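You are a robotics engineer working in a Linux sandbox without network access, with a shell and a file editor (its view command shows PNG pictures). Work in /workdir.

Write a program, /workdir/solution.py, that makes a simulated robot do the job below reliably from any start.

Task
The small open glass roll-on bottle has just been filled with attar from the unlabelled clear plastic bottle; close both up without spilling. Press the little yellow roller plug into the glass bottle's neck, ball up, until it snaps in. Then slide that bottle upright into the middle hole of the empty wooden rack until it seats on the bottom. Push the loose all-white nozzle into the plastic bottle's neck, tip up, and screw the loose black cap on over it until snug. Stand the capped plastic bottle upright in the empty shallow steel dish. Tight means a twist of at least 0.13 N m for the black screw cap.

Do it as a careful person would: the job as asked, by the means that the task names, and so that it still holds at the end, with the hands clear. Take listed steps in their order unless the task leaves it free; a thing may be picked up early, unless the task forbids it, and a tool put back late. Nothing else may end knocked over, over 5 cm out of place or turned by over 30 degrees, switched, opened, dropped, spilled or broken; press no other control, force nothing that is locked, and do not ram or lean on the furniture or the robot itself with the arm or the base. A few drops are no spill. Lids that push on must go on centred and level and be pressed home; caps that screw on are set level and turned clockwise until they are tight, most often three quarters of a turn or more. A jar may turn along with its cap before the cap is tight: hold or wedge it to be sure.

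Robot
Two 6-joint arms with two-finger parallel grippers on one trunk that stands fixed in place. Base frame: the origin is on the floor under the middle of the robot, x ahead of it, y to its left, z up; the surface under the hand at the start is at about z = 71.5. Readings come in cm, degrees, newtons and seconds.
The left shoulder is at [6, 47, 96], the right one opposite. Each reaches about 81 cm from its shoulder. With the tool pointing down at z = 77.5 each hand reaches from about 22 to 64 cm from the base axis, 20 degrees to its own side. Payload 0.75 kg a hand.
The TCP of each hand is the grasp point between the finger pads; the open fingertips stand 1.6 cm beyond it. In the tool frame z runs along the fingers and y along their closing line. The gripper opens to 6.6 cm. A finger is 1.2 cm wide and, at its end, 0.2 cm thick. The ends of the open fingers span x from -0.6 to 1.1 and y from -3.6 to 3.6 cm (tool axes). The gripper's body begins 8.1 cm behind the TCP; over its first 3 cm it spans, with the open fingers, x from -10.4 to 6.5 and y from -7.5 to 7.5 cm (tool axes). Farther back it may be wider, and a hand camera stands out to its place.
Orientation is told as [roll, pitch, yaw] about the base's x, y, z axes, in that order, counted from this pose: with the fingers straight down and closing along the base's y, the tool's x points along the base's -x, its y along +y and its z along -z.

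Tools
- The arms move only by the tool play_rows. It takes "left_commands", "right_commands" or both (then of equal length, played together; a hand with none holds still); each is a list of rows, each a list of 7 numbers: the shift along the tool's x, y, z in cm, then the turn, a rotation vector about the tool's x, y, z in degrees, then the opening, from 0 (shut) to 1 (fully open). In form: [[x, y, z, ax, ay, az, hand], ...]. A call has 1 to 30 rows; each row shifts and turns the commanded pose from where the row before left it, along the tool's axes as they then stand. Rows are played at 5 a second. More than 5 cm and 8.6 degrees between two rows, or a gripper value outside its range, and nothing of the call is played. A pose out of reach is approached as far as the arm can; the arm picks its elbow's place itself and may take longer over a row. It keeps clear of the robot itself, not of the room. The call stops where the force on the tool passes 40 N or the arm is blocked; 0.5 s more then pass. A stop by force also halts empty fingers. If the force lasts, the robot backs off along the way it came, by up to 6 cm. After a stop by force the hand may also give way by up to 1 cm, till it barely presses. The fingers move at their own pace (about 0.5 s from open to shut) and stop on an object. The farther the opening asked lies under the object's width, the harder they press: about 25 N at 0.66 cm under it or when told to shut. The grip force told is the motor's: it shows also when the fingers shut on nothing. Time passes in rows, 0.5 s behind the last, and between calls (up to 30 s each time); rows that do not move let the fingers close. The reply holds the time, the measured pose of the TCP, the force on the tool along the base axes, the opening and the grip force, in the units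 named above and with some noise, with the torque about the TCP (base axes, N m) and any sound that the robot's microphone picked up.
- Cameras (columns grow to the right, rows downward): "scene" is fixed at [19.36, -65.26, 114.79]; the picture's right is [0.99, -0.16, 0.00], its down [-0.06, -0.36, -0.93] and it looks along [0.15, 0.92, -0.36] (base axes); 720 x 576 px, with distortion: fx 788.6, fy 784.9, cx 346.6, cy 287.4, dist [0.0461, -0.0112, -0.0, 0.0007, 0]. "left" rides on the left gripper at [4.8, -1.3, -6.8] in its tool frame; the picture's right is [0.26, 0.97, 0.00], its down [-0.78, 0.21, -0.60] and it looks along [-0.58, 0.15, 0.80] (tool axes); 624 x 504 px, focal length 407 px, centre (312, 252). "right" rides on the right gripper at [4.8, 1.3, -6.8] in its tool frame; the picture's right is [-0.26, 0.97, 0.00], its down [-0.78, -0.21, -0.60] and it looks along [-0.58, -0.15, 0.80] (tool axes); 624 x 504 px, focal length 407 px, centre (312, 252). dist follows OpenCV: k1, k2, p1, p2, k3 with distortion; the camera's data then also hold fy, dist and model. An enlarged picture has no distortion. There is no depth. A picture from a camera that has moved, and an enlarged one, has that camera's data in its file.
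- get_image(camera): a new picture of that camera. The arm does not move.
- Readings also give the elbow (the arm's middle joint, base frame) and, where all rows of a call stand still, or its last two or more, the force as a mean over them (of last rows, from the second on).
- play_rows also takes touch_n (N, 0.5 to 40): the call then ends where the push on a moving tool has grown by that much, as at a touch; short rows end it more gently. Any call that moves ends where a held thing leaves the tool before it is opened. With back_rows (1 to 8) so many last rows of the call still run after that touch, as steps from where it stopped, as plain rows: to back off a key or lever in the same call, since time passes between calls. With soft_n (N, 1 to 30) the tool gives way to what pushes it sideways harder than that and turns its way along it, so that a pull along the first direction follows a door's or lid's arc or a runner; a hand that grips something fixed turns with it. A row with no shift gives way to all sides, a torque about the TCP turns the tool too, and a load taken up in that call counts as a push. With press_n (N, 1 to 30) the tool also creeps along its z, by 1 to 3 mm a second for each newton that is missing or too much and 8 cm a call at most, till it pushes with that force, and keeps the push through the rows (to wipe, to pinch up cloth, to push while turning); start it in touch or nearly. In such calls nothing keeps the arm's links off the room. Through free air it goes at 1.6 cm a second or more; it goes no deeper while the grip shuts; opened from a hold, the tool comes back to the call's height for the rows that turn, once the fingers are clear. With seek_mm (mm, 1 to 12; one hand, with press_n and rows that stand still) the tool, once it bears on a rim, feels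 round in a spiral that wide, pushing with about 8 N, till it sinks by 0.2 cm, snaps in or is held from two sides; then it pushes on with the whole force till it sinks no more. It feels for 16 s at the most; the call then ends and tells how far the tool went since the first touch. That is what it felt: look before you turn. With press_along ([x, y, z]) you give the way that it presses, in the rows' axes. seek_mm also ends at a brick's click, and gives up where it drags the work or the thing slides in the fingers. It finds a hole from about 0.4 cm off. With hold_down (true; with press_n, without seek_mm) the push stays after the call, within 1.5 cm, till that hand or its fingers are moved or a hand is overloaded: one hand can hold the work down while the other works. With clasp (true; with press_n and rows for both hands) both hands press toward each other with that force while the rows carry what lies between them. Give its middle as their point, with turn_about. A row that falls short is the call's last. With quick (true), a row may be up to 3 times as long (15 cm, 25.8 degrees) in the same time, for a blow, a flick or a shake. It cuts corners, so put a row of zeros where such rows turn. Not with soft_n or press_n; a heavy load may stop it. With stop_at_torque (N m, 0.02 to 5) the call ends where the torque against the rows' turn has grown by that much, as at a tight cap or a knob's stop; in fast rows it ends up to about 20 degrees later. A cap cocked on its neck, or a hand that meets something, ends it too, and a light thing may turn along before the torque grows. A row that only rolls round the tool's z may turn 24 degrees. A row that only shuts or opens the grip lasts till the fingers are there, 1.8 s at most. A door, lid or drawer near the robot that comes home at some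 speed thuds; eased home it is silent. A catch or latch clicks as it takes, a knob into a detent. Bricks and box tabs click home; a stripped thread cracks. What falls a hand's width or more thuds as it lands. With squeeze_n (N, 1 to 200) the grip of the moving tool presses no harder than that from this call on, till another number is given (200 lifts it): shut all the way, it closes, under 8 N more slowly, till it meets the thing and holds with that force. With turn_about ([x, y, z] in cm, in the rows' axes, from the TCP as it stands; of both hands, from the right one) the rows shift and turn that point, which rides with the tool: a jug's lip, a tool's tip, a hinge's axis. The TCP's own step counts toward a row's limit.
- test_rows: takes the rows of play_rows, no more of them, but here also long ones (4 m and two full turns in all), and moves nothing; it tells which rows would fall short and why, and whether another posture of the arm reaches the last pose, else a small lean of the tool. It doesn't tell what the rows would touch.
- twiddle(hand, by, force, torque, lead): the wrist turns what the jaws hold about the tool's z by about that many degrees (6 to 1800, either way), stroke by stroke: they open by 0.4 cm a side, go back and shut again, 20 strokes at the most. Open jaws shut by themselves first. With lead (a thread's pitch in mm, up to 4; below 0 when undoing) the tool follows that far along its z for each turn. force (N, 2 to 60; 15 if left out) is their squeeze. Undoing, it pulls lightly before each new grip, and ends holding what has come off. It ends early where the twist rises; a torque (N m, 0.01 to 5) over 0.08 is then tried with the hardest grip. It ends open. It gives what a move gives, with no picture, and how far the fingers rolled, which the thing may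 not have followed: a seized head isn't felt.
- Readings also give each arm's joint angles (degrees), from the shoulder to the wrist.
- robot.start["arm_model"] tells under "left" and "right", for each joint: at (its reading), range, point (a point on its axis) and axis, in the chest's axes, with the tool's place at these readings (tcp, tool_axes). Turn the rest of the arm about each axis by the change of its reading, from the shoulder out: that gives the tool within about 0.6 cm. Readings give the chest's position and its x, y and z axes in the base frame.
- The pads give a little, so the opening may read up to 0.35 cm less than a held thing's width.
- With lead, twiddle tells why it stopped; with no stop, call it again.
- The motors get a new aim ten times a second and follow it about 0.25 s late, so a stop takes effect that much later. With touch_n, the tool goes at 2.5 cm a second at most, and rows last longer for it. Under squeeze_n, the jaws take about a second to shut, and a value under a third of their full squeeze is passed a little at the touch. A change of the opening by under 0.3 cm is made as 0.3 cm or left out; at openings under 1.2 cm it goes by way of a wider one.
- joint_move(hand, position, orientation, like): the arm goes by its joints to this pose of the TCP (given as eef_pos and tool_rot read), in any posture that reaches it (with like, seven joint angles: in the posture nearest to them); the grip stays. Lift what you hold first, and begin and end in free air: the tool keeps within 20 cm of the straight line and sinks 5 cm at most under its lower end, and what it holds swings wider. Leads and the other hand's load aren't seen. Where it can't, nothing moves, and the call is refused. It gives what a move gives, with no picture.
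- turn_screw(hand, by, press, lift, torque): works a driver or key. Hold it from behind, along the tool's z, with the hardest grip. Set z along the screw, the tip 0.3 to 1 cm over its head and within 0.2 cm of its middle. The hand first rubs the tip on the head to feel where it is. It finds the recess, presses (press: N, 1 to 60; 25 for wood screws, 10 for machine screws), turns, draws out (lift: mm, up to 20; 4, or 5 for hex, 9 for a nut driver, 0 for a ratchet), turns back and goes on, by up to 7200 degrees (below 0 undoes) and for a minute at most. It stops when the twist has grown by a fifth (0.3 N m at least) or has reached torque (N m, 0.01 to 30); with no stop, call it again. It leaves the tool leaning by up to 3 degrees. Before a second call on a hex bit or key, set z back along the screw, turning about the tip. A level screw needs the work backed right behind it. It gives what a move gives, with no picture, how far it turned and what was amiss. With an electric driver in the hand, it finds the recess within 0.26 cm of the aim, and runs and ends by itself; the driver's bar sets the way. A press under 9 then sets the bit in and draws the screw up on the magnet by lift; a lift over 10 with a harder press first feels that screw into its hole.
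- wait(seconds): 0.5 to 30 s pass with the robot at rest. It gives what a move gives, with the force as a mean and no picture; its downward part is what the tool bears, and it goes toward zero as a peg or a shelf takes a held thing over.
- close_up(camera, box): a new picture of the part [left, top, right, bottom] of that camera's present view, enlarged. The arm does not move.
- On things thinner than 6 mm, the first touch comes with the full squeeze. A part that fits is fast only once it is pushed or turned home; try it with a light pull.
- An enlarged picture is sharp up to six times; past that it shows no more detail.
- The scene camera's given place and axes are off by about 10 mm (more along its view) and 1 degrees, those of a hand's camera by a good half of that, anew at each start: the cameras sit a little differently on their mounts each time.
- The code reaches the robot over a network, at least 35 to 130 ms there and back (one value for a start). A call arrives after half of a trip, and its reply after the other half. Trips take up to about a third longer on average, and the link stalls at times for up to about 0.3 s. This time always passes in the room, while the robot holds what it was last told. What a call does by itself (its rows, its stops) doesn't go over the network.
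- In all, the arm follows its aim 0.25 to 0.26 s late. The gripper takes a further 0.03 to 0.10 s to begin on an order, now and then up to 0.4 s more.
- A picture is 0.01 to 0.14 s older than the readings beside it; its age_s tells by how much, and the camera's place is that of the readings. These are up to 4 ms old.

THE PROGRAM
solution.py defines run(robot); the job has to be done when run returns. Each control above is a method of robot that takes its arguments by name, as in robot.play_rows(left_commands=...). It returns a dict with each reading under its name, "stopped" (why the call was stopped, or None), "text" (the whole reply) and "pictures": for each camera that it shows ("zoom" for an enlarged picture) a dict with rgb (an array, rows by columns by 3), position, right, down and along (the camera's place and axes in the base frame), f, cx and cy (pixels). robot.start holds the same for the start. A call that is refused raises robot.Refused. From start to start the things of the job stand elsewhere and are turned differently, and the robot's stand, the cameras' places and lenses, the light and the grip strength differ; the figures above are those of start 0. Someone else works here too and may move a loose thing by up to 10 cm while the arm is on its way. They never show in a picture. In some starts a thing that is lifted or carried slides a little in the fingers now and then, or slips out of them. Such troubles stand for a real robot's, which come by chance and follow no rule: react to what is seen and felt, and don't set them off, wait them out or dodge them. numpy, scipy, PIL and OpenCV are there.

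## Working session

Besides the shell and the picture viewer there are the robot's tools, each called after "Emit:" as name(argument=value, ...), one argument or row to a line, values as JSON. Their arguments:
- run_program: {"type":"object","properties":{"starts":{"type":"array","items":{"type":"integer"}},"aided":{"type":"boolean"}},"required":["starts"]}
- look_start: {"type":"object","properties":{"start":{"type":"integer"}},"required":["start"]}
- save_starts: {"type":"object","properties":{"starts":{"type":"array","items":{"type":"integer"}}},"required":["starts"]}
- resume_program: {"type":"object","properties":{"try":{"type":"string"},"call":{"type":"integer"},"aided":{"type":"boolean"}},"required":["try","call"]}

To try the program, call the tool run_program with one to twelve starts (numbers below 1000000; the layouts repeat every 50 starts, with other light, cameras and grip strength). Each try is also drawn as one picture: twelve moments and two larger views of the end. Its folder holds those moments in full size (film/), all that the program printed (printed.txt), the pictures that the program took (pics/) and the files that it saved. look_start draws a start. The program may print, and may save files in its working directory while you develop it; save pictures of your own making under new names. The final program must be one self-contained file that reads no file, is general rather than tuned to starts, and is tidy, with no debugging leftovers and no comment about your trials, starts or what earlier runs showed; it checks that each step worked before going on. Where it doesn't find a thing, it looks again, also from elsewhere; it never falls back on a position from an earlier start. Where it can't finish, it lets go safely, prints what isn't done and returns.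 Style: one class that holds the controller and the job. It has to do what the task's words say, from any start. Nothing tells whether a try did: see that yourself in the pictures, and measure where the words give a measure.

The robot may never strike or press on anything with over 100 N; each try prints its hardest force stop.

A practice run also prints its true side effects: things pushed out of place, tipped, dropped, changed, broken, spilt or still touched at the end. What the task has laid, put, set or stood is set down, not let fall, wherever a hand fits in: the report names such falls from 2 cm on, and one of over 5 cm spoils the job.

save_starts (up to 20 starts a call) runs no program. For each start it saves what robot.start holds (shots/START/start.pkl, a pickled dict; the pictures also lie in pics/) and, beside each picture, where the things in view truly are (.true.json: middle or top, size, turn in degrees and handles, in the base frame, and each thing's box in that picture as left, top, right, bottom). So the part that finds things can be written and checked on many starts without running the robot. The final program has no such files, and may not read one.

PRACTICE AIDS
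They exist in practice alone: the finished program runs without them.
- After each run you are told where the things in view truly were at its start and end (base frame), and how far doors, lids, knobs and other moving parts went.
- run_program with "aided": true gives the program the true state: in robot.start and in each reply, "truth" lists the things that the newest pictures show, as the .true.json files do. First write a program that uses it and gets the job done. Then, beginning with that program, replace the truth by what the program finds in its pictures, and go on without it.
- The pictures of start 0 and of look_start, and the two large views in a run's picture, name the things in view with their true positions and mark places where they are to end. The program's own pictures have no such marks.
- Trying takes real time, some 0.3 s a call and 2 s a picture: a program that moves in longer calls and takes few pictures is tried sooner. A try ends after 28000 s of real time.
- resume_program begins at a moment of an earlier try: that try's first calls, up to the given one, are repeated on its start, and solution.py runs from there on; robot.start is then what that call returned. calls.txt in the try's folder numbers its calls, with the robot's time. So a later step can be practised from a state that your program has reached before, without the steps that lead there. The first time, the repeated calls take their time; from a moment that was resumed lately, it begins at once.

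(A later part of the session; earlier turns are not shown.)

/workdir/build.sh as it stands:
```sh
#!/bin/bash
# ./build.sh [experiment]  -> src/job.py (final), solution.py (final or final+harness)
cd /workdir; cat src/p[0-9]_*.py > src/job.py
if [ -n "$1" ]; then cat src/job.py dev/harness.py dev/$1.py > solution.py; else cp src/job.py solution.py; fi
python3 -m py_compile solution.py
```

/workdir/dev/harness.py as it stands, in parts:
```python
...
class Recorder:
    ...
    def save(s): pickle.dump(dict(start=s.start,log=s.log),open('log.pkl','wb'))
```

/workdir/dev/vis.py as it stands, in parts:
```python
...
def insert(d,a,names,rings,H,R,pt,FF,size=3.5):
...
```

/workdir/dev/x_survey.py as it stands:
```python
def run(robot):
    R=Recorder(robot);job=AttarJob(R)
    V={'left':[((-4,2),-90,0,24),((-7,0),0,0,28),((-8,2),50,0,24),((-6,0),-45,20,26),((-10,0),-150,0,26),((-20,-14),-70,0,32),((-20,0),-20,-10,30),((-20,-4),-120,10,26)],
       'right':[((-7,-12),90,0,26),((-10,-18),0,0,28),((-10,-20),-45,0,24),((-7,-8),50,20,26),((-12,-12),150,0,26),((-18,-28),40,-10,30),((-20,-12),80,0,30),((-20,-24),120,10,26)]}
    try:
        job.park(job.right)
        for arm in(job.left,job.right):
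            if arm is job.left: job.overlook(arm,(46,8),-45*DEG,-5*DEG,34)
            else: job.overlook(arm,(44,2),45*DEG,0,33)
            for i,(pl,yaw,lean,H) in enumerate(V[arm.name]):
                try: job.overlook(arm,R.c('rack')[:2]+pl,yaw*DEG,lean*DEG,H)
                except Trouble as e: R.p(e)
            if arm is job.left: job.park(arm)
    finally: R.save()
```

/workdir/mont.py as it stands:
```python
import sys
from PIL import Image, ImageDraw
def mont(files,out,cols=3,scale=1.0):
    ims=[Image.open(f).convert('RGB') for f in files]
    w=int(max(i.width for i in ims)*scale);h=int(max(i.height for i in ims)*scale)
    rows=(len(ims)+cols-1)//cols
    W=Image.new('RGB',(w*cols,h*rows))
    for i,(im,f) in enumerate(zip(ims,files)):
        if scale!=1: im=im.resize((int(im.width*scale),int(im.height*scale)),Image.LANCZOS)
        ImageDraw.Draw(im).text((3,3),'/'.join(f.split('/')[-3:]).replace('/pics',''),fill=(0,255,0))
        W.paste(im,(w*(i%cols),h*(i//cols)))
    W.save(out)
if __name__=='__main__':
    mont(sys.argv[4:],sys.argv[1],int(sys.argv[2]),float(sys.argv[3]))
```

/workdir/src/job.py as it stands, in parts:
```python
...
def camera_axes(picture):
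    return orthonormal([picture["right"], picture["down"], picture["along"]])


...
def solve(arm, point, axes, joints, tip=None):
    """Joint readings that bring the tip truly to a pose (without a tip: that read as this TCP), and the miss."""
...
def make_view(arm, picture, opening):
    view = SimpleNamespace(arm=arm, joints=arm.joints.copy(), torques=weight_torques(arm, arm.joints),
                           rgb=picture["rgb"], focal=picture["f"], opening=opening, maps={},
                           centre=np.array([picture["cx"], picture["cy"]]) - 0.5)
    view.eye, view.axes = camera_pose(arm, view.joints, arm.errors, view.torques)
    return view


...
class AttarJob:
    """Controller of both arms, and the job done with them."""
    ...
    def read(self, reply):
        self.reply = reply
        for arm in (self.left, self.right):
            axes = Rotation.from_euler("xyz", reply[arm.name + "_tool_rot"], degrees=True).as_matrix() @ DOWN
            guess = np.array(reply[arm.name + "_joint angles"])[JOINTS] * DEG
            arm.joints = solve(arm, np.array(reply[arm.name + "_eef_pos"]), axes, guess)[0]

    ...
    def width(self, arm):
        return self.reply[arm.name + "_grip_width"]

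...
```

Emit:
run_program(
  starts=[100,104,108,116,128,129,135,139,140,142,145,147],
  aided=true,
)

```text
start 100: the program ran to its end; ended at 101 s after 76 calls; force stops 0; side effects: none; picture: runs/028_start100/film.png
truly, at the start (base frame, cm): roller plug middle [43.0, 11.0, 72.3], turned -90.0 degrees; roll-on bottle middle [44.4, 16.1, 74.8], turned 35.0 degrees; third rack hole top [53.0, 11.0, 72.3], turned -90.0 degrees; plain plastic bottle middle [30.7, 6.2, 76.1], turned 74.0 degrees; steel drip dish middle [49.5, -6.0, 72.4], turned -90.0 degrees; white nozzle middle [38.0, 15.0, 72.6], turned -90.0 degrees; black screw cap middle [38.0, -11.0, 72.8], turned -90.0 degrees; bottle rack middle [53.0, 11.0, 73.0], turned -90.0 degrees; felt pen middle [56.4, 26.1, 71.9], turned 8.0 degrees
truly, at the end (base frame, cm): roller plug middle [43.0, 11.0, 72.3], turned -90.0 degrees; roll-on bottle middle [44.4, 16.1, 74.8], turned 35.0 degrees; third rack hole top [53.0, 11.0, 72.3], turned -90.0 degrees; plain plastic bottle middle [30.7, 6.2, 76.1], turned 74.0 degrees; steel drip dish middle [49.5, -6.0, 72.4], turned -90.0 degrees; black screw cap middle [38.0, -11.0, 72.8], turned -90.0 degrees; tester card middle [58.0, -14.0, 71.5], turned -95.0 degrees; tester card middle [36.0, -50.0, 71.5], turned -90.0 degrees; sponge middle [61.0, -39.5, 72.8]; gold cap middle [55.0, 50.2, 73.0], turned -90.0 degrees; white nozzle middle [38.0, 15.0, 72.6], turned -90.0 degrees; gold cap middle [56.0, 53.1, 73.0], turned -90.0 degrees; gold cap middle [57.5, 51.0, 73.0], turned -90.0 degrees; steel cap dish middle [57.5, 51.0, 72.3], turned -90.0 degrees; felt pen middle [56.4, 26.1, 71.9], turned 8.0 degrees; gold cap middle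 [60.0, 50.2, 73.0], turned -90.0 degrees
truly, parts that move: syringe plunger slides from 0 (shut) to 58 (open) mm: -0 at the start, -0 to -0 on the way, -0 at the end; kitchen scale tare button slides from 0 (shut) to 2 (open) mm: -0 at the start, -0 to -0 on the way, -0 at the end

start 104: the program ran to its end; ended at 97 s after 76 calls; force stops 0; side effects: none; picture: runs/028_start104/film.png
truly, at the start (base frame, cm): roller plug middle [38.0, 6.0, 72.3], turned -90.0 degrees; roll-on bottle middle [29.4, -10.9, 74.8], turned 150.0 degrees; third rack hole top [48.0, 6.0, 72.3], turned -90.0 degrees; plain plastic bottle middle [35.5, -10.7, 76.1], turned 174.0 degrees; steel drip dish middle [44.5, -11.0, 72.4], turned -90.0 degrees; white nozzle middle [33.0, 10.0, 72.6], turned -90.0 degrees; black screw cap middle [33.0, -16.0, 72.8], turned -90.0 degrees; bottle rack middle [48.0, 6.0, 73.0], turned -90.0 degrees; small glass beaker middle [54.0, -33.0, 74.4], turned -90.0 degrees; tester card middle [53.0, -19.0, 71.5], turned -95.0 degrees; felt pen middle [51.4, 21.1, 71.9], turned 8.0 degrees
truly, at the end (base frame, cm): roller plug middle [38.0, 6.0, 72.3], turned -90.0 degrees; roll-on bottle middle [29.4, -10.9, 74.8], turned 150.0 degrees; third rack hole top [48.0, 6.0, 72.3], turned -90.0 degrees; plain plastic bottle middle [35.5, -10.7, 76.1], turned 174.0 degrees; steel drip dish middle [44.5, -11.0, 72.4], turned -90.0 degrees; black screw cap middle [33.0, -16.0, 72.8], turned -90.0 degrees; small glass beaker middle [54.0, -33.0, 74.4], turned -90.0 degrees; tester card middle [53.0, -19.0, 71.5], turned -95.0 degrees; tester card middle [31.0, -55.0, 71.5], turned -90.0 degrees; gold cap middle [52.5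, 46.0, 73.0], turned -90.0 degrees; sponge middle [56.0, -44.5, 72.8]; steel cap dish middle [52.5, 46.0, 72.3], turned -90.0 degrees; gold cap middle [54.0, 48.1, 73.0], turned -90.0 degrees; gold cap middle [55.0, 45.2, 73.0], turned -90.0 degrees; white nozzle middle [33.0, 10.0, 72.6], turned -90.0 degrees; bottle rack middle [48.0, 6.0, 73.0], turned -90.0 degrees
truly, parts that move: kitchen scale tare button slides from 0 (shut) to 2 (open) mm: -0 at the start, -0 to -0 on the way, -0 at the end; syringe plunger slides from 0 (shut) to 58 (open) mm: -0 at the start, -0 to -0 on the way, -0 at the end

start 108: the program ran to its end; ended at 98 s after 76 calls; force stops 0; side effects: none; picture: runs/028_start108/film.png
truly, at the start (base frame, cm): roller plug middle [48.0, 11.0, 72.3], turned -90.0 degrees; roll-on bottle middle [35.5, 8.8, 74.8], turned -27.0 degrees; third rack hole top [58.0, 11.0, 72.3], turned -90.0 degrees; plain plastic bottle middle [31.8, -7.1, 76.1], turned -168.0 degrees; steel drip dish middle [54.5, -6.0, 72.4], turned -90.0 degrees; white nozzle middle [43.0, 15.0, 72.6], turned -90.0 degrees; bottle rack middle [58.0, 11.0, 73.0], turned -90.0 degrees; felt pen middle [61.4, 26.1, 71.9], turned 8.0 degrees; syringe plunger middle [68.4, 25.4, 72.4], slid to -0.0 (shut 0.0, open 5.8); syringe middle [68.5, 27.2, 72.4], turned -96.0 degrees; black screw cap middle [43.0, -11.0, 72.8], turned -90.0 degrees; gold cap middle [60.0, 50.2, 73.0], turned -90.0 degrees; gold cap middle [62.5, 51.0, 73.0], turned -90.0 degrees; gold cap middle [65.0, 50.2, 73.0], turned -90.0 degrees; gold cap middle [61.0, 53.1, 73.0], turned -90.0 degrees; steel cap dish middle [62.5, 51.0, 72.3], turned -90.0 degrees
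truly, at the end (base frame, cm): roller plug middle [48.0, 11.0, 72.3], turned -90.0 degrees; roll-on bottle middle [35.5, 8.8, 74.8], turned -27.0 degrees; third rack hole top [58.0, 11.0, 72.3], turned -90.0 degrees; plain plastic bottle middle [31.8, -7.1, 76.1], turned -168.0 degrees; steel drip dish middle [54.5, -6.0, 72.4], turned -90.0 degrees; black screw cap middle [43.0, -11.0, 72.8], turned -90.0 degrees; small glass beaker middle [64.0, -28.0, 74.4], turned -90.0 degrees; tester card middle [63.0, -14.0, 71.5], turned -95.0 degrees; tester card middle [41.0, -50.0, 71.5], turned -90.0 degrees; white nozzle middle [43.0, 15.0, 72.6], turned -90.0 degrees; gold cap middle [60.0, 50.2, 73.0], turned -90.0 degrees; gold cap middle [61.0, 53.1, 73.0], turned -90.0 degrees; gold cap middle [62.5, 51.0, 73.0], turned -90.0 degrees; bottle rack middle [58.0, 11.0, 73.0], turned -90.0 degrees; steel cap dish middle [62.5, 51.0, 72.3], turned -90.0 degrees; felt pen middle [61.4, 26.1, 71.9], turned 8.0 degrees
truly, parts that move: syringe plunger slides from 0 (shut) to 58 (open) mm: -0 at the start, -0 to -0 on the way, -0 at the end; kitchen scale tare button slides from 0 (shut) to 2 (open) mm: -0 at the start, -0 to -0 on the way, -0 at the end

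start 116: the program ran to its end; ended at 100 s after 76 calls; force stops 0; side effects: none; picture: runs/028_start116/film.png
truly, at the start (base frame, cm): roller plug middle [38.0, 11.0, 72.3], turned -90.0 degrees; roll-on bottle middle [20.6, -2.3, 74.8], turned 57.0 degrees; third rack hole top [48.0, 11.0, 72.3], turned -90.0 degrees; plain plastic bottle middle [26.4, 6.7, 76.1], turned -23.0 degrees; steel drip dish middle [43.6, -16.5, 72.4], turned 74.0 degrees; black screw cap middle [33.0, -11.0, 72.8], turned -90.0 degrees; white nozzle middle [33.0, 15.0, 72.6], turned -90.0 degrees; tester card middle [53.0, -14.0, 71.5], turned -95.0 degrees; small glass beaker middle [54.0, -28.0, 74.4], turned -90.0 degrees; bottle rack middle [48.0, 11.0, 73.0], turned -90.0 degrees; felt pen middle [51.4, 26.1, 71.9], turned 8.0 degrees; small steel funnel middle [64.0, -23.5, 73.5], turned -90.0 degrees; sponge middle [56.0, -39.5, 72.8]; syringe plunger middle [58.4, 25.4, 72.4], slid to -0.0 (shut 0.0, open 5.8); syringe middle [58.5, 27.2, 72.4], turned -96.0 degrees; atomiser button middle [74.0, -29.0, 81.3], slid to -0.0 (shut 0.0, open 0.6)
truly, at the end (base frame, cm): roller plug middle [38.0, 11.0, 72.3], turned -90.0 degrees; roll-on bottle middle [20.6, -2.3, 74.8], turned 57.0 degrees; third rack hole top [48.0, 11.0, 72.3], turned -90.0 degrees; plain plastic bottle middle [26.4, 6.7, 76.1], turned -23.0 degrees; steel drip dish middle [43.6, -16.5, 72.4], turned 74.0 degrees; black screw cap middle [33.0, -11.0, 72.8], turned -90.0 degrees; small glass beaker middle [54.0, -28.0, 74.4], turned -90.0 degrees; tester card middle [53.0, -14.0, 71.5], turned -95.0 degrees; tester card middle [31.0, -50.0, 71.5], turned -90.0 degrees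; sponge middle [56.0, -39.5, 72.8]; white nozzle middle [33.0, 15.0, 72.6], turned -90.0 degrees; felt pen middle [51.4, 26.1, 71.9], turned 8.0 degrees; bottle rack middle [48.0, 11.0, 73.0], turned -90.0 degrees
truly, parts that move: syringe plunger slides from 0 (shut) to 58 (open) mm: -0 at the start, -0 to -0 on the way, -0 at the end; atomiser button slides from 0 (shut) to 6 (open) mm: -0 at the start, -0 to -0 on the way, -0 at the end; kitchen scale tare button slides from 0 (shut) to 2 (open) mm: -0 at the start, -0 to -0 on the way, -0 at the end

start 128: the program ran to its end; ended at 95 s after 76 calls; force stops 0; side effects: none; picture: runs/028_start128/film.png
truly, at the start (base frame, cm): roller plug middle [43.0, 6.0, 72.3], turned -90.0 degrees; roll-on bottle middle [37.8, -2.9, 74.8], turned -152.0 degrees; third rack hole top [53.0, 6.0, 72.3], turned -90.0 degrees; plain plastic bottle middle [45.5, -1.5, 76.1], turned -119.0 degrees; steel drip dish middle [49.5, -11.0, 72.4], turned -90.0 degrees; black screw cap middle [38.0, -16.0, 72.8], turned -90.0 degrees; white nozzle middle [38.0, 10.0, 72.6], turned -90.0 degrees; tester card middle [58.0, -19.0, 71.5], turned -95.0 degrees; bottle rack middle [53.0, 6.0, 73.0], turned -90.0 degrees; small glass beaker middle [59.0, -33.0, 74.4], turned -90.0 degrees; felt pen middle [56.4, 21.1, 71.9], turned 8.0 degrees
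truly, at the end (base frame, cm): roller plug middle [43.0, 6.0, 72.3], turned -90.0 degrees; roll-on bottle middle [37.8, -2.9, 74.8], turned -152.0 degrees; third rack hole top [53.0, 6.0, 72.3], turned -90.0 degrees; plain plastic bottle middle [45.5, -1.5, 76.1], turned -119.0 degrees; steel drip dish middle [49.5, -11.0, 72.4], turned -90.0 degrees; black screw cap middle [38.0, -16.0, 72.8], turned -90.0 degrees; small glass beaker middle [59.0, -33.0, 74.4], turned -90.0 degrees; tester card middle [58.0, -19.0, 71.5], turned -95.0 degrees; tester card middle [36.0, -55.0, 71.5], turned -90.0 degrees; sponge middle [61.0, -44.5, 72.8]; gold cap middle [57.5, 46.0, 73.0], turned -90.0 degrees; steel cap dish middle [57.5, 46.0, 72.3], turned -90.0 degrees; gold cap middle [59.0, 48.1, 73.0], turned -90.0 degrees; gold cap middle [60.0, 45.2, 73.0], turned -90.0 degrees; white nozzle middle [38.0, 10.0, 72.6], turned -90.0 degrees; felt pen middle [56.4, 21.1, 71.9], turned 8.0 degrees
truly, parts that move: syringe plunger slides from 0 (shut) to 58 (open) mm: -0 at the start, -0 to -0 on the way, -0 at the end; kitchen scale tare button slides from 0 (shut) to 2 (open) mm: -0 at the start, -0 to -0 on the way, -0 at the end

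start 129: the program ran to its end; ended at 96 s after 76 calls; force stops 0; side effects: none; picture: runs/028_start129/film.png
truly, at the start (base frame, cm): roller plug middle [38.0, 11.0, 72.3], turned -90.0 degrees; roll-on bottle middle [36.9, 17.5, 74.8], turned 126.0 degrees; third rack hole top [48.0, 11.0, 72.3], turned -90.0 degrees; plain plastic bottle middle [35.7, 6.2, 76.1], turned -112.0 degrees; steel drip dish middle [43.8, -10.7, 72.4], turned -176.0 degrees; black screw cap middle [33.0, -11.0, 72.8], turned -90.0 degrees; white nozzle middle [33.0, 15.0, 72.6], turned -90.0 degrees; tester card middle [53.0, -14.0, 71.5], turned -95.0 degrees; bottle rack middle [48.0, 11.0, 73.0], turned -90.0 degrees; small glass beaker middle [54.0, -28.0, 74.4], turned -90.0 degrees; felt pen middle [51.4, 26.1, 71.9], turned 8.0 degrees; syringe plunger middle [58.4, 25.3, 72.4], slid to -0.0 (shut 0.0, open 5.8); syringe middle [58.6, 27.2, 72.4], turned -96.0 degrees; small steel funnel middle [64.0, -23.5, 73.5], turned -90.0 degrees; sponge middle [56.0, -39.5, 72.8]
truly, at the end (base frame, cm): roller plug middle [38.0, 11.0, 72.3], turned -90.0 degrees; roll-on bottle middle [36.9, 17.5, 74.8], turned 126.0 degrees; third rack hole top [48.0, 11.0, 72.3], turned -90.0 degrees; plain plastic bottle middle [35.7, 6.2, 76.1], turned -112.0 degrees; steel drip dish middle [43.8, -10.7, 72.4], turned -176.0 degrees; black screw cap middle [33.0, -11.0, 72.8], turned -90.0 degrees; small glass beaker middle [54.0, -28.0, 74.4], turned -90.0 degrees; tester card middle [53.0, -14.0, 71.5], turned -95.0 degrees; tester card middle [31.0, -50.0, 71.5], turned -90.0 degrees; sponge middle [56.0, -39.5, 72.8]; white nozzle middle [33.0, 15.0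, 72.6], turned -90.0 degrees; syringe middle [58.6, 27.2, 72.4], turned -96.0 degrees; syringe plunger middle [58.4, 25.3, 72.4], slid to -0.0 (shut 0.0, open 5.8); bottle rack middle [48.0, 11.0, 73.0], turned -90.0 degrees
truly, parts that move: syringe plunger slides from 0 (shut) to 58 (open) mm: -0 at the start, -0 to -0 on the way, -0 at the end; kitchen scale tare button slides from 0 (shut) to 2 (open) mm: -0 at the start, -0 to -0 on the way, -0 at the end

start 135: the program ran to its end; ended at 96 s after 76 calls; force stops 0; side effects: none; picture: runs/028_start135/film.png
truly, at the start (base frame, cm): roller plug middle [43.0, 6.0, 72.3], turned -90.0 degrees; roll-on bottle middle [37.0, 5.4, 74.8], turned -30.0 degrees; third rack hole top [53.0, 6.0, 72.3], turned -90.0 degrees; plain plastic bottle middle [40.5, -22.1, 76.1], turned 99.0 degrees; steel drip dish middle [49.5, -11.0, 72.4], turned -90.0 degrees; white nozzle middle [38.0, 10.0, 72.6], turned -90.0 degrees; bottle rack middle [53.0, 6.0, 73.0], turned -90.0 degrees; black screw cap middle [38.0, -16.0, 72.8], turned -90.0 degrees; felt pen middle [56.4, 21.1, 71.9], turned 8.0 degrees; syringe plunger middle [63.4, 20.3, 72.4], slid to -0.0 (shut 0.0, open 5.8); syringe middle [63.6, 22.2, 72.4], turned -96.0 degrees; tester card middle [58.0, -19.0, 71.5], turned -95.0 degrees
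truly, at the end (base frame, cm): roller plug middle [43.0, 6.0, 72.3], turned -90.0 degrees; roll-on bottle middle [37.0, 5.4, 74.8], turned -30.0 degrees; third rack hole top [53.0, 6.0, 72.3], turned -90.0 degrees; plain plastic bottle middle [40.5, -22.1, 76.1], turned 99.0 degrees; steel drip dish middle [49.5, -11.0, 72.4], turned -90.0 degrees; black screw cap middle [38.0, -16.0, 72.8], turned -90.0 degrees; tester card middle [58.0, -19.0, 71.5], turned -95.0 degrees; tester card middle [36.0, -55.0, 71.5], turned -90.0 degrees; sponge middle [61.0, -44.5, 72.8]; gold cap middle [55.0, 45.2, 73.0], turned -90.0 degrees; gold cap middle [56.0, 48.1, 73.0], turned -90.0 degrees; gold cap middle [57.5, 46.0, 73.0], turned -90.0 degrees; steel cap dish middle [57.5, 46.0, 72.3], turned -90.0 degrees; gold cap middle [59.0, 48.1, 73.0], turned -90.0 degrees; gold cap middle [60.0, 45.2, 73.0], turned -90.0 degrees; white nozzle middle [38.0, 10.0, 72.6], turned -90.0 degrees
truly, parts that move: syringe plunger slides from 0 (shut) to 58 (open) mm: -0 at the start, -0 to -0 on the way, -0 at the end

start 139: the program ran to its end; ended at 98 s after 76 calls; force stops 0; side effects: none; picture: runs/028_start139/film.png
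truly, at the start (base frame, cm): roller plug middle [48.0, 11.0, 72.3], turned -90.0 degrees; roll-on bottle middle [30.7, -2.2, 74.8], turned -39.0 degrees; third rack hole top [58.0, 11.0, 72.3], turned -90.0 degrees; plain plastic bottle middle [37.0, -3.5, 76.1], turned -85.0 degrees; steel drip dish middle [54.5, -6.0, 72.4], turned -90.0 degrees; black screw cap middle [43.0, -11.0, 72.8], turned -90.0 degrees; white nozzle middle [43.0, 15.0, 72.6], turned -90.0 degrees; tester card middle [63.0, -14.0, 71.5], turned -95.0 degrees; small glass beaker middle [64.0, -28.0, 74.4], turned -90.0 degrees; tester card middle [41.0, -50.0, 71.5], turned -90.0 degrees; bottle rack middle [58.0, 11.0, 73.0], turned -90.0 degrees
truly, at the end (base frame, cm): roller plug middle [48.0, 11.0, 72.3], turned -90.0 degrees; roll-on bottle middle [30.7, -2.2, 74.8], turned -39.0 degrees; third rack hole top [58.0, 11.0, 72.3], turned -90.0 degrees; plain plastic bottle middle [37.0, -3.5, 76.1], turned -85.0 degrees; steel drip dish middle [54.5, -6.0, 72.4], turned -90.0 degrees; black screw cap middle [43.0, -11.0, 72.8], turned -90.0 degrees; small glass beaker middle [64.0, -28.0, 74.4], turned -90.0 degrees; tester card middle [63.0, -14.0, 71.5], turned -95.0 degrees; tester card middle [41.0, -50.0, 71.5], turned -90.0 degrees; sponge middle [66.0, -39.5, 72.8]; white nozzle middle [43.0, 15.0, 72.6], turned -90.0 degrees; bottle rack middle [58.0, 11.0, 73.0], turned -90.0 degrees; felt pen middle [61.4, 26.1, 71.9], turned 8.0 degrees
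truly, parts that move: syringe plunger slides from 0 (shut) to 58 (open) mm: -0 at the start, -0 to -0 on the way, -0 at the end; kitchen scale tare button slides from 0 (shut) to 2 (open) mm: -0 at the start, -0 to -0 on the way, -0 at the end

start 140: the program ran to its end; ended at 95 s after 76 calls; force stops 0; side effects: none; picture: runs/028_start140/film.png
truly, at the start (base frame, cm): roller plug middle [33.0, 6.0, 72.3], turned -90.0 degrees; roll-on bottle middle [28.7, 1.4, 74.8], turned -141.0 degrees; third rack hole top [43.0, 6.0, 72.3], turned -90.0 degrees; plain plastic bottle middle [23.4, -5.4, 76.1], turned -155.0 degrees; steel drip dish middle [39.5, -11.0, 72.4], turned -90.0 degrees; white nozzle middle [28.0, 10.0, 72.6], turned -90.0 degrees; black screw cap middle [28.0, -16.0, 72.8], turned -90.0 degrees; bottle rack middle [43.0, 6.0, 73.0], turned -90.0 degrees; felt pen middle [46.4, 21.1, 71.9], turned 8.0 degrees; tester card middle [48.0, -19.0, 71.5], turned -95.0 degrees; syringe plunger middle [53.4, 20.4, 72.4], slid to -0.0 (shut 0.0, open 5.8); syringe middle [53.6, 22.2, 72.4], turned -96.0 degrees; small glass beaker middle [49.0, -33.0, 74.4], turned -90.0 degrees; small steel funnel middle [59.0, -28.5, 73.5], turned -90.0 degrees; gold cap middle [45.0, 45.2, 73.0], turned -90.0 degrees
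truly, at the end (base frame, cm): roller plug middle [33.0, 6.0, 72.3], turned -90.0 degrees; roll-on bottle middle [28.7, 1.4, 74.8], turned -141.0 degrees; third rack hole top [43.0, 6.0, 72.3], turned -90.0 degrees; plain plastic bottle middle [23.4, -5.4, 76.1], turned -155.0 degrees; steel drip dish middle [39.5, -11.0, 72.4], turned -90.0 degrees; black screw cap middle [28.0, -16.0, 72.8], turned -90.0 degrees; gold cap middle [46.0, 48.1, 73.0], turned -90.0 degrees; gold cap middle [47.5, 46.0, 73.0], turned -90.0 degrees; tester card middle [48.0, -19.0, 71.5], turned -95.0 degrees; steel cap dish middle [47.5, 46.0, 72.3], turned -90.0 degrees; gold cap middle [49.0, 48.1, 73.0], turned -90.0 degrees; tester card middle [26.0, -55.0, 71.5], turned -90.0 degrees; sponge middle [51.0, -44.5, 72.8]; felt pen middle [46.4, 21.1, 71.9], turned 8.0 degrees; white nozzle middle [28.0, 10.0, 72.6], turned -90.0 degrees; syringe plunger middle [53.4, 20.4, 72.4], slid to -0.0 (shut 0.0, open 5.8)
truly, parts that move: syringe plunger slides from 0 (shut) to 58 (open) mm: -0 at the start, -0 to -0 on the way, -0 at the end; atomiser button slides from 0 (shut) to 6 (open) mm: -0 at the start, -0 to -0 on the way, -0 at the end; kitchen scale tare button slides from 0 (shut) to 2 (open) mm: -0 at the start, -0 to -0 on the way, -0 at the end

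start 142: the program ran to its end; ended at 95 s after 76 calls; force stops 0; side effects: none; picture: runs/028_start142/film.png
truly, at the start (base frame, cm): roller plug middle [38.0, 6.0, 72.3], turned -90.0 degrees; roll-on bottle middle [28.7, 8.2, 74.8], turned -93.0 degrees; third rack hole top [48.0, 6.0, 72.3], turned -90.0 degrees; plain plastic bottle middle [34.3, -23.4, 76.1], turned 129.0 degrees; steel drip dish middle [44.5, -11.0, 72.4], turned -90.0 degrees; white nozzle middle [33.0, 10.0, 72.6], turned -90.0 degrees; bottle rack middle [48.0, 6.0, 73.0], turned -90.0 degrees; black screw cap middle [33.0, -16.0, 72.8], turned -90.0 degrees; felt pen middle [51.4, 21.1, 71.9], turned 8.0 degrees; syringe plunger middle [58.4, 20.3, 72.4], slid to -0.0 (shut 0.0, open 5.8); syringe middle [58.6, 22.2, 72.4], turned -96.0 degrees; small glass beaker middle [54.0, -33.0, 74.4], turned -90.0 degrees; tester card middle [53.0, -19.0, 71.5], turned -95.0 degrees
truly, at the end (base frame, cm): roller plug middle [38.0, 6.0, 72.3], turned -90.0 degrees; roll-on bottle middle [28.7, 8.2, 74.8], turned -93.0 degrees; third rack hole top [48.0, 6.0, 72.3], turned -90.0 degrees; plain plastic bottle middle [34.3, -23.4, 76.1], turned 129.0 degrees; steel drip dish middle [44.5, -11.0, 72.4], turned -90.0 degrees; black screw cap middle [33.0, -16.0, 72.8], turned -90.0 degrees; small glass beaker middle [54.0, -33.0, 74.4], turned -90.0 degrees; tester card middle [53.0, -19.0, 71.5], turned -95.0 degrees; tester card middle [31.0, -55.0, 71.5], turned -90.0 degrees; sponge middle [56.0, -44.5, 72.8]; white nozzle middle [33.0, 10.0, 72.6], turned -90.0 degrees; bottle rack middle [48.0, 6.0, 73.0], turned -90.0 degrees
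truly, parts that move: syringe plunger slides from 0 (shut) to 58 (open) mm: -0 at the start, -0 to -0 on the way, -0 at the end; kitchen scale tare button slides from 0 (shut) to 2 (open) mm: -0 at the start, -0 to -0 on the way, -0 at the end

start 145: the program ran to its end; ended at 101 s after 76 calls; force stops 0; side effects: none; picture: runs/028_start145/film.png
truly, at the start (base frame, cm): roller plug middle [38.0, 6.0, 72.3], turned -90.0 degrees; roll-on bottle middle [38.5, -8.6, 74.8], turned -43.0 degrees; third rack hole top [48.0, 6.0, 72.3], turned -90.0 degrees; plain plastic bottle middle [24.3, -10.1, 76.1], turned -97.0 degrees; steel drip dish middle [43.5, -22.3, 72.4], turned -76.0 degrees; white nozzle middle [33.0, 10.0, 72.6], turned -90.0 degrees; bottle rack middle [48.0, 6.0, 73.0], turned -90.0 degrees; black screw cap middle [33.0, -16.0, 72.8], turned -90.0 degrees; felt pen middle [51.4, 21.1, 71.9], turned 8.0 degrees; syringe plunger middle [58.4, 20.3, 72.4], slid to -0.0 (shut 0.0, open 5.8); syringe middle [58.6, 22.2, 72.4], turned -96.0 degrees; small glass beaker middle [54.0, -33.0, 74.4], turned -90.0 degrees; tester card middle [53.0, -19.0, 71.5], turned -95.0 degrees
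truly, at the end (base frame, cm): roller plug middle [38.0, 6.0, 72.3], turned -90.0 degrees; roll-on bottle middle [38.5, -8.6, 74.8], turned -43.0 degrees; third rack hole top [48.0, 6.0, 72.3], turned -90.0 degrees; plain plastic bottle middle [24.3, -10.1, 76.1], turned -97.0 degrees; steel drip dish middle [43.5, -22.3, 72.4], turned -76.0 degrees; black screw cap middle [33.0, -16.0, 72.8], turned -90.0 degrees; small glass beaker middle [54.0, -33.0, 74.4], turned -90.0 degrees; tester card middle [53.0, -19.0, 71.5], turned -95.0 degrees; tester card middle [31.0, -55.0, 71.5], turned -90.0 degrees; sponge middle [56.0, -44.5, 72.8]; small steel funnel middle [64.0, -28.5, 73.5], turned -90.0 degrees; felt pen middle [51.4, 21.1, 71.9], turned 8.0 degrees; white nozzle middle [33.0, 10.0, 72.6], turned -90.0 degrees; bottle rack middle [48.0, 6.0, 73.0], turned -90.0 degrees
truly, parts that move: syringe plunger slides from 0 (shut) to 58 (open) mm: -0 at the start, -0 to -0 on the way, -0 at the end; kitchen scale tare button slides from 0 (shut) to 2 (open) mm: -0 at the start, -0 to -0 on the way, -0 at the end

start 147: the program ran to its end; ended at 97 s after 76 calls; force stops 0; side effects: none; picture: runs/028_start147/film.png
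truly, at the start (base frame, cm): roller plug middle [38.0, 11.0, 72.3], turned -90.0 degrees; roll-on bottle middle [24.5, 5.1, 74.8], turned 13.0 degrees; third rack hole top [48.0, 11.0, 72.3], turned -90.0 degrees; plain plastic bottle middle [31.2, 2.5, 76.1], turned 59.0 degrees; steel drip dish middle [44.3, -5.2, 72.4], turned 175.0 degrees; black screw cap middle [33.0, -11.0, 72.8], turned -90.0 degrees; white nozzle middle [33.0, 15.0, 72.6], turned -90.0 degrees; felt pen middle [51.4, 26.1, 71.9], turned 8.0 degrees; bottle rack middle [48.0, 11.0, 73.0], turned -90.0 degrees; syringe plunger middle [58.4, 25.4, 72.4], slid to -0.0 (shut 0.0, open 5.8); syringe middle [58.5, 27.2, 72.4], turned -96.0 degrees; gold cap middle [50.0, 50.2, 73.0], turned -90.0 degrees; gold cap middle [52.5, 51.0, 73.0], turned -90.0 degrees; gold cap middle [55.0, 50.2, 73.0], turned -90.0 degrees; gold cap middle [51.0, 53.1, 73.0], turned -90.0 degrees; steel cap dish middle [52.5, 51.0, 72.3], turned -90.0 degrees
truly, at the end (base frame, cm): roller plug middle [38.0, 11.0, 72.3], turned -90.0 degrees; roll-on bottle middle [24.5, 5.1, 74.8], turned 13.0 degrees; third rack hole top [48.0, 11.0, 72.3], turned -90.0 degrees; plain plastic bottle middle [31.2, 2.5, 76.1], turned 59.0 degrees; steel drip dish middle [44.3, -5.2, 72.4], turned 175.0 degrees; black screw cap middle [33.0, -11.0, 72.8], turned -90.0 degrees; small glass beaker middle [54.0, -28.0, 74.4], turned -90.0 degrees; tester card middle [53.0, -14.0, 71.5], turned -95.0 degrees; tester card middle [31.0, -50.0, 71.5], turned -90.0 degrees; sponge middle [56.0, -39.5, 72.8]; white nozzle middle [33.0, 15.0, 72.6], turned -90.0 degrees; steel cap dish middle [52.5, 51.0, 72.3], turned -90.0 degrees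; gold cap middle [55.0, 50.2, 73.0], turned -90.0 degrees; bottle rack middle [48.0, 11.0, 73.0], turned -90.0 degrees
truly, parts that move: syringe plunger slides from 0 (shut) to 58 (open) mm: -0 at the start, -0 to -0 on the way, -0 at the end; kitchen scale tare button slides from 0 (shut) to 2 (open) mm: -0 at the start, -0 to -0 on the way, -0 at the end
```

```bash
cd /workdir; cat runs/028_*/o.txt | head; R=runs/028_start128; python3 mont.py m1.png 5 0.6 $(ls $R/pics/*_left.png $R/pics/*_right.png | grep -v /000_); python3 mont.py m2.png 4 0.7 $(for R in runs/028_*; do ls $R/pics/*_left.png | sed -n 7p; done)
```

```text
(no output)
```

View /workdir/m1.png

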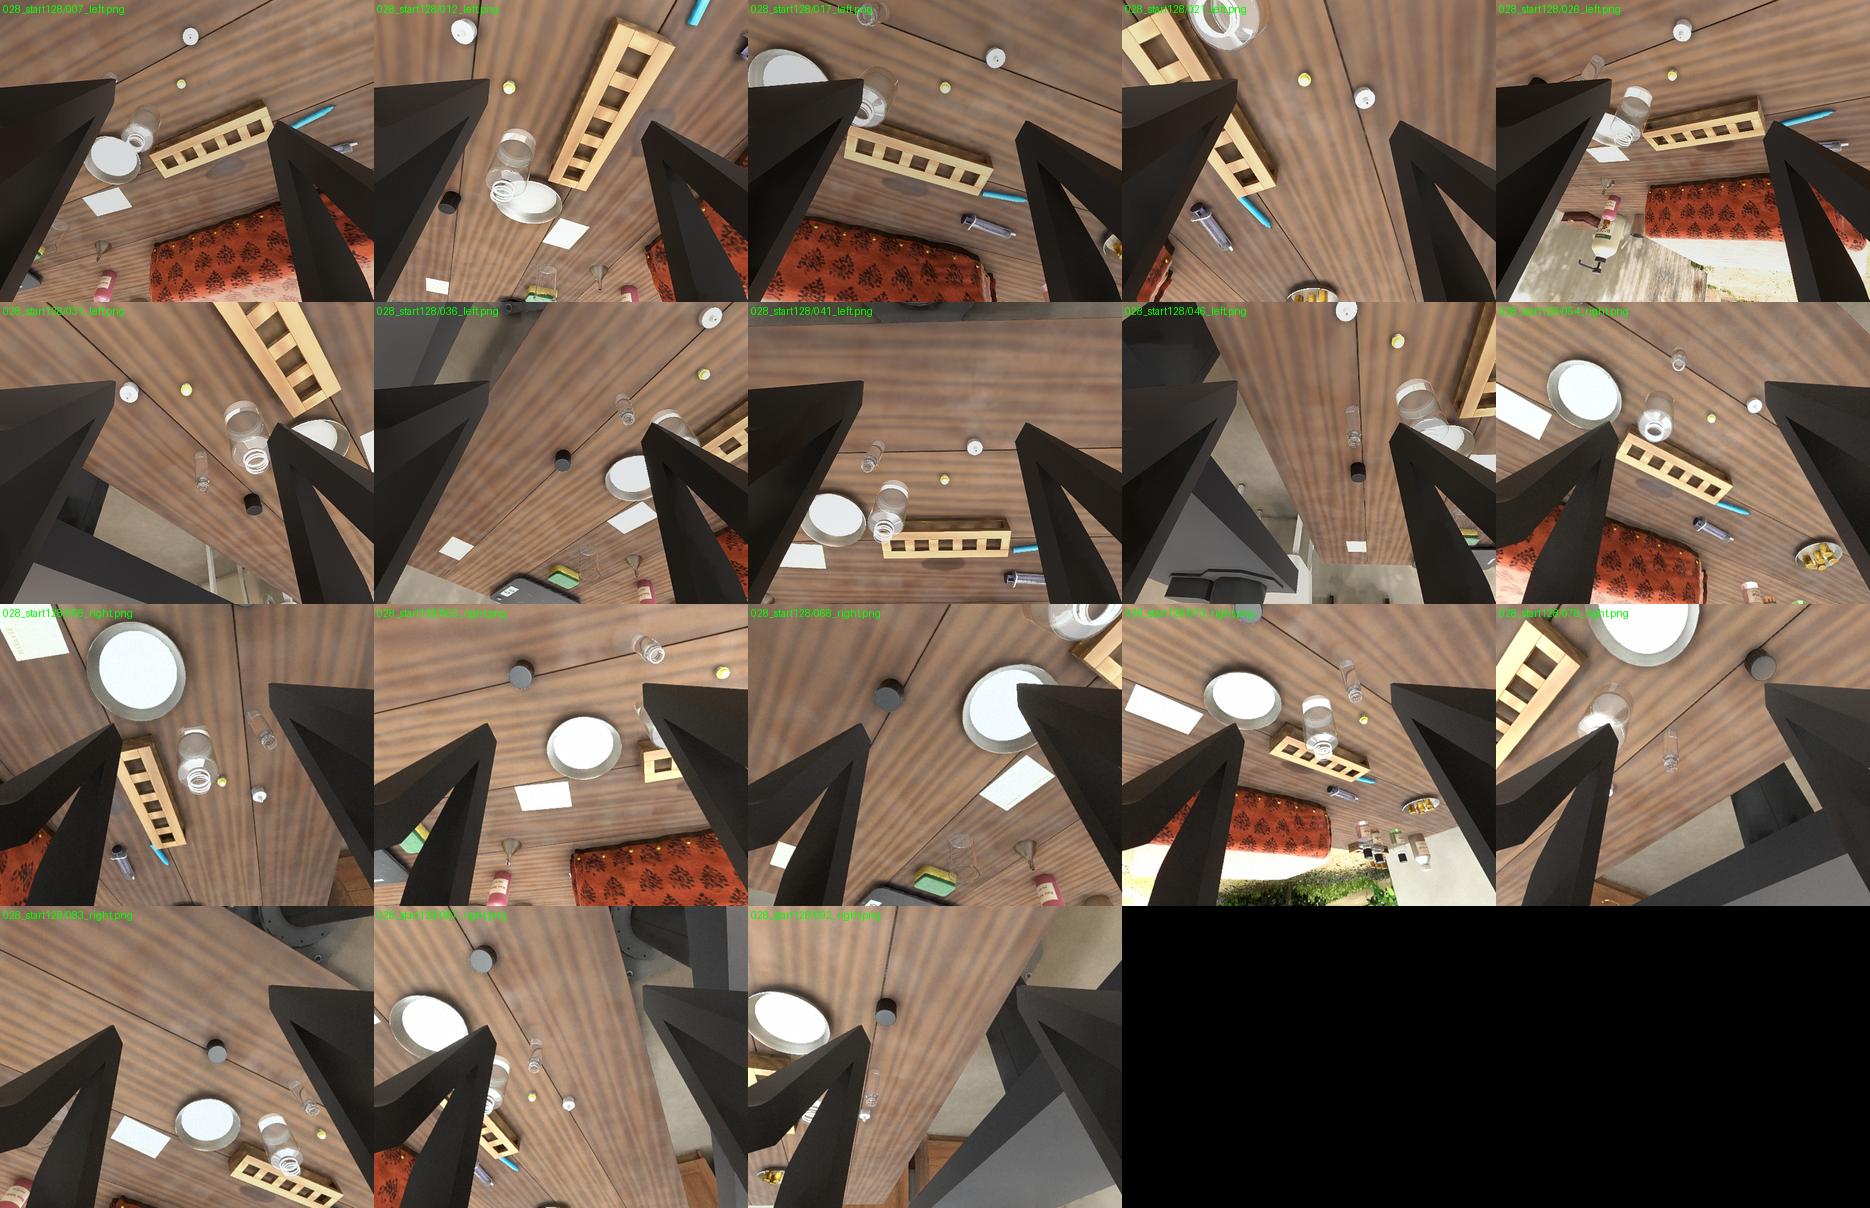

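View /workdir/m2.png

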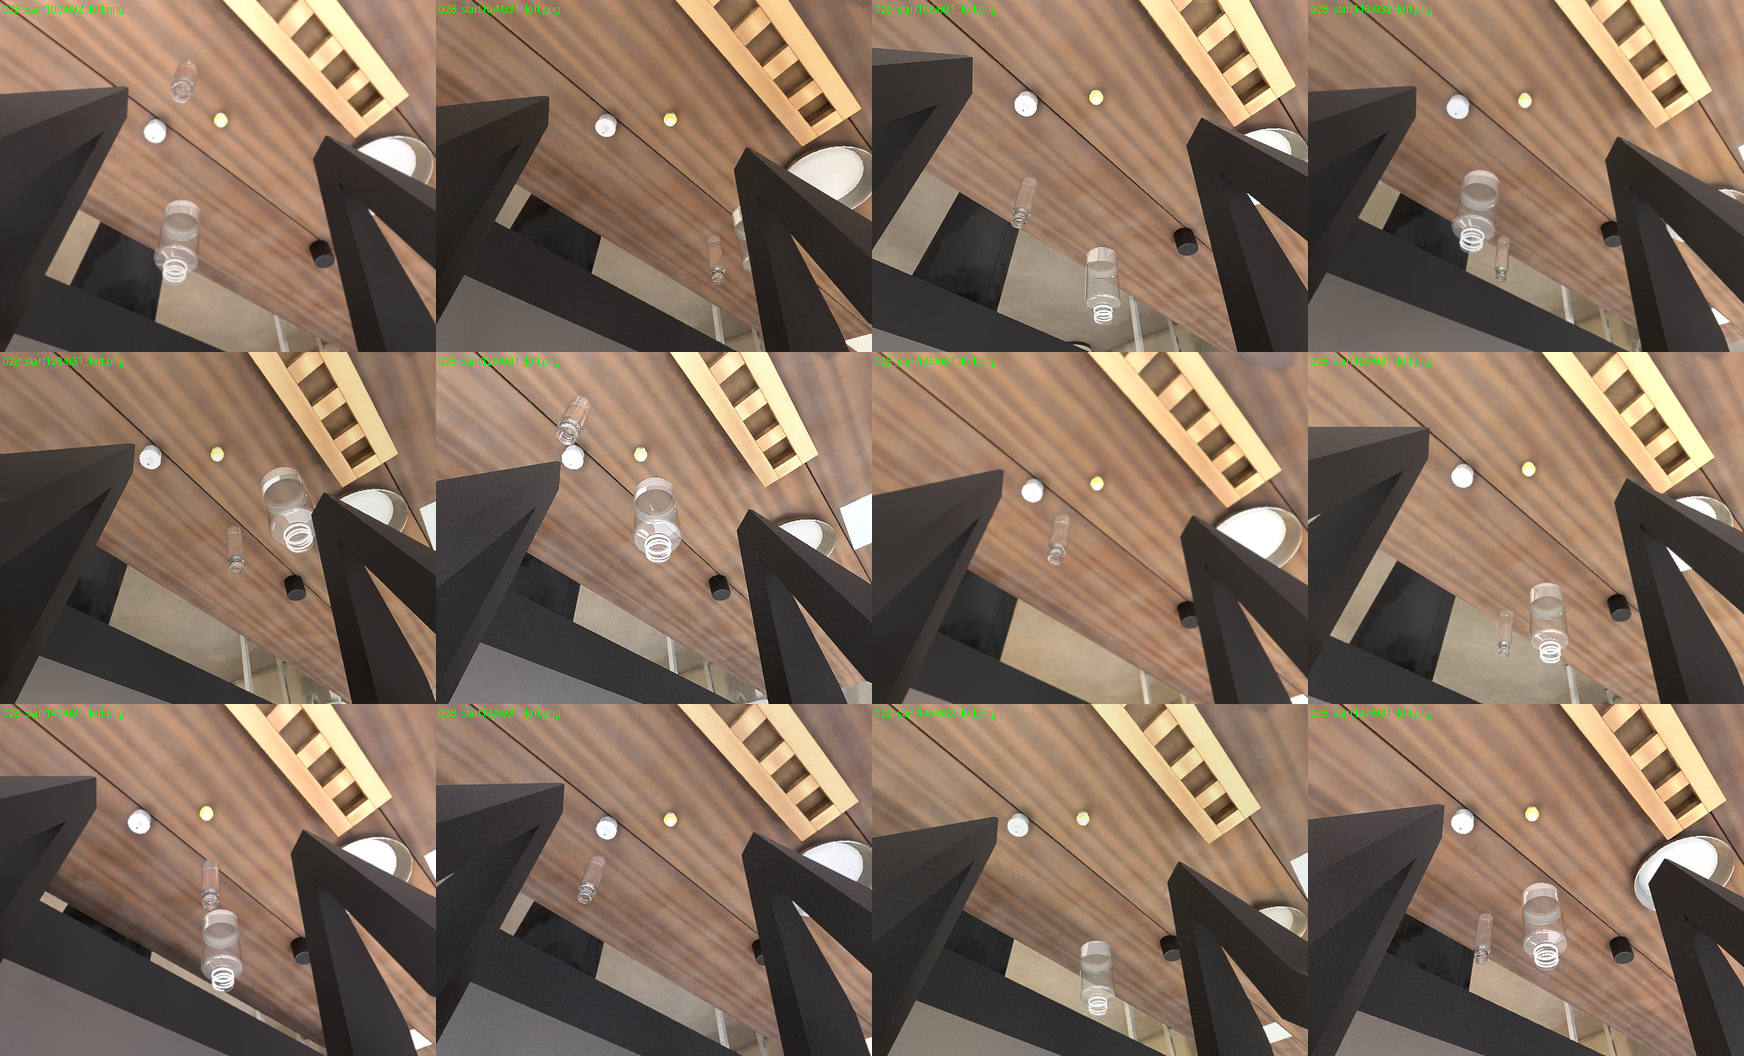

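```bash
cd /workdir && cat > dev/load.py <<'E'
import sys,pickle,glob,os,time; sys.path.insert(0,'/workdir/src')
import job as J
from job import *
from PIL import Image
np.set_printoptions(precision=2,suppress=True,linewidth=200)
NM={'plug':'roller plug','glass':'roll-on bottle','rack':'bottle rack','nozzle':'white nozzle','plastic':'plain plastic bottle','cap':'black screw cap','dish':'steel drip dish'}
def pics(run):
    return sorted((f for f in glob.glob(run+'/pics/*.png') if not os.path.basename(f).startswith('000')),key=lambda f:int(os.path.basename(f).split('_')[0]))
class Replay:
    """answers calls from a recorded log, in order; only pictures are taken at face value"""
    class Refused(Exception): pass
    def __init__(s,run):
        D=pickle.load(open(run+'/log.pkl','rb'));s.start=D['start'];s.log=D['log'];F=iter(pics(run));s.T={t['name']:t for t in s.start.get('truth',[])};s.T0=dict(s.T)
        for n,kw,r in s.log:
            for c,p in (r or {}).get('pictures',{}).items(): p['file']=next(F)
            for t in (r or {}).get('truth',[]): s.T0.setdefault(t['name'],t)
    def c(s,n): return np.array(s.T0[NM[n]]['centre'])
def load(run):
    R=Replay(run);job=AttarJob(R);V=[]
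    for i,(n,kw,r) in enumerate(R.log):
        if r is None: continue
        for t in r.get('truth',[]): R.T[t['name']]=t
        if 'time' in r: last=r
        if n in('get_image','close_up') and kw['camera']!='scene':
            job.read(last);arm=getattr(job,kw['camera']);p=dict(list(r['pictures'].values())[0]);p['rgb']=np.array(Image.open(p['file']))
            axes=camera_axes(p)@arm.sight.T;arm.joints=solve(arm,p['position']-axes@arm.eye,axes,arm.joints)[0]
            v=make_view(arm,p,job.width(arm));v.file=p['file'];v.kind=n;v.T=dict(R.T);v.call=i+1;V.append(v)
    return R,job,V
RUNS=sorted(glob.glob('/workdir/runs/028_*'))
def sheet(ims,cols,name='/workdir/m1.png'):
    h,w=ims[0].shape[:2];ims=[cv2.resize(i if i.ndim==3 else np.dstack([i]*3),(w,h)) for i in ims];ims+=[0*ims[0]]*(-len(ims)%cols)
    Image.fromarray(np.clip(np.vstack([np.hstack(ims[i:i+cols]) for i in range(0,len(ims),cols)]),0,255).astype(np.uint8)).save(name)
E
./build.sh x_survey; cat > dev/b1.py <<'E'
from load import *
ims=[]
for run in [RUNS[i] for i in(0,2,6,8,10)]:
    R,job,V=load(run);v=V[5];f=cv2.GaussianBlur(v.rgb.astype(np.float32),(0,0),.8)[60:420,120:480]
    sat=(f[...,0]-f[...,2])/(f.sum(2)/3+10)
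    g=f.mean(2);hf=np.abs(g-cv2.GaussianBlur(g,(0,0),2.));hf=cv2.GaussianBlur(hf,(0,0),2)
    ims+=[f,255-sat*400,hf*40,np.clip((f[...,1]*2-f[...,0]-f[...,2])*3+50,0,255),f[...,2]]
sheet(ims,5)
E
cd dev; python3 b1.py
```

```text
(no output)
```

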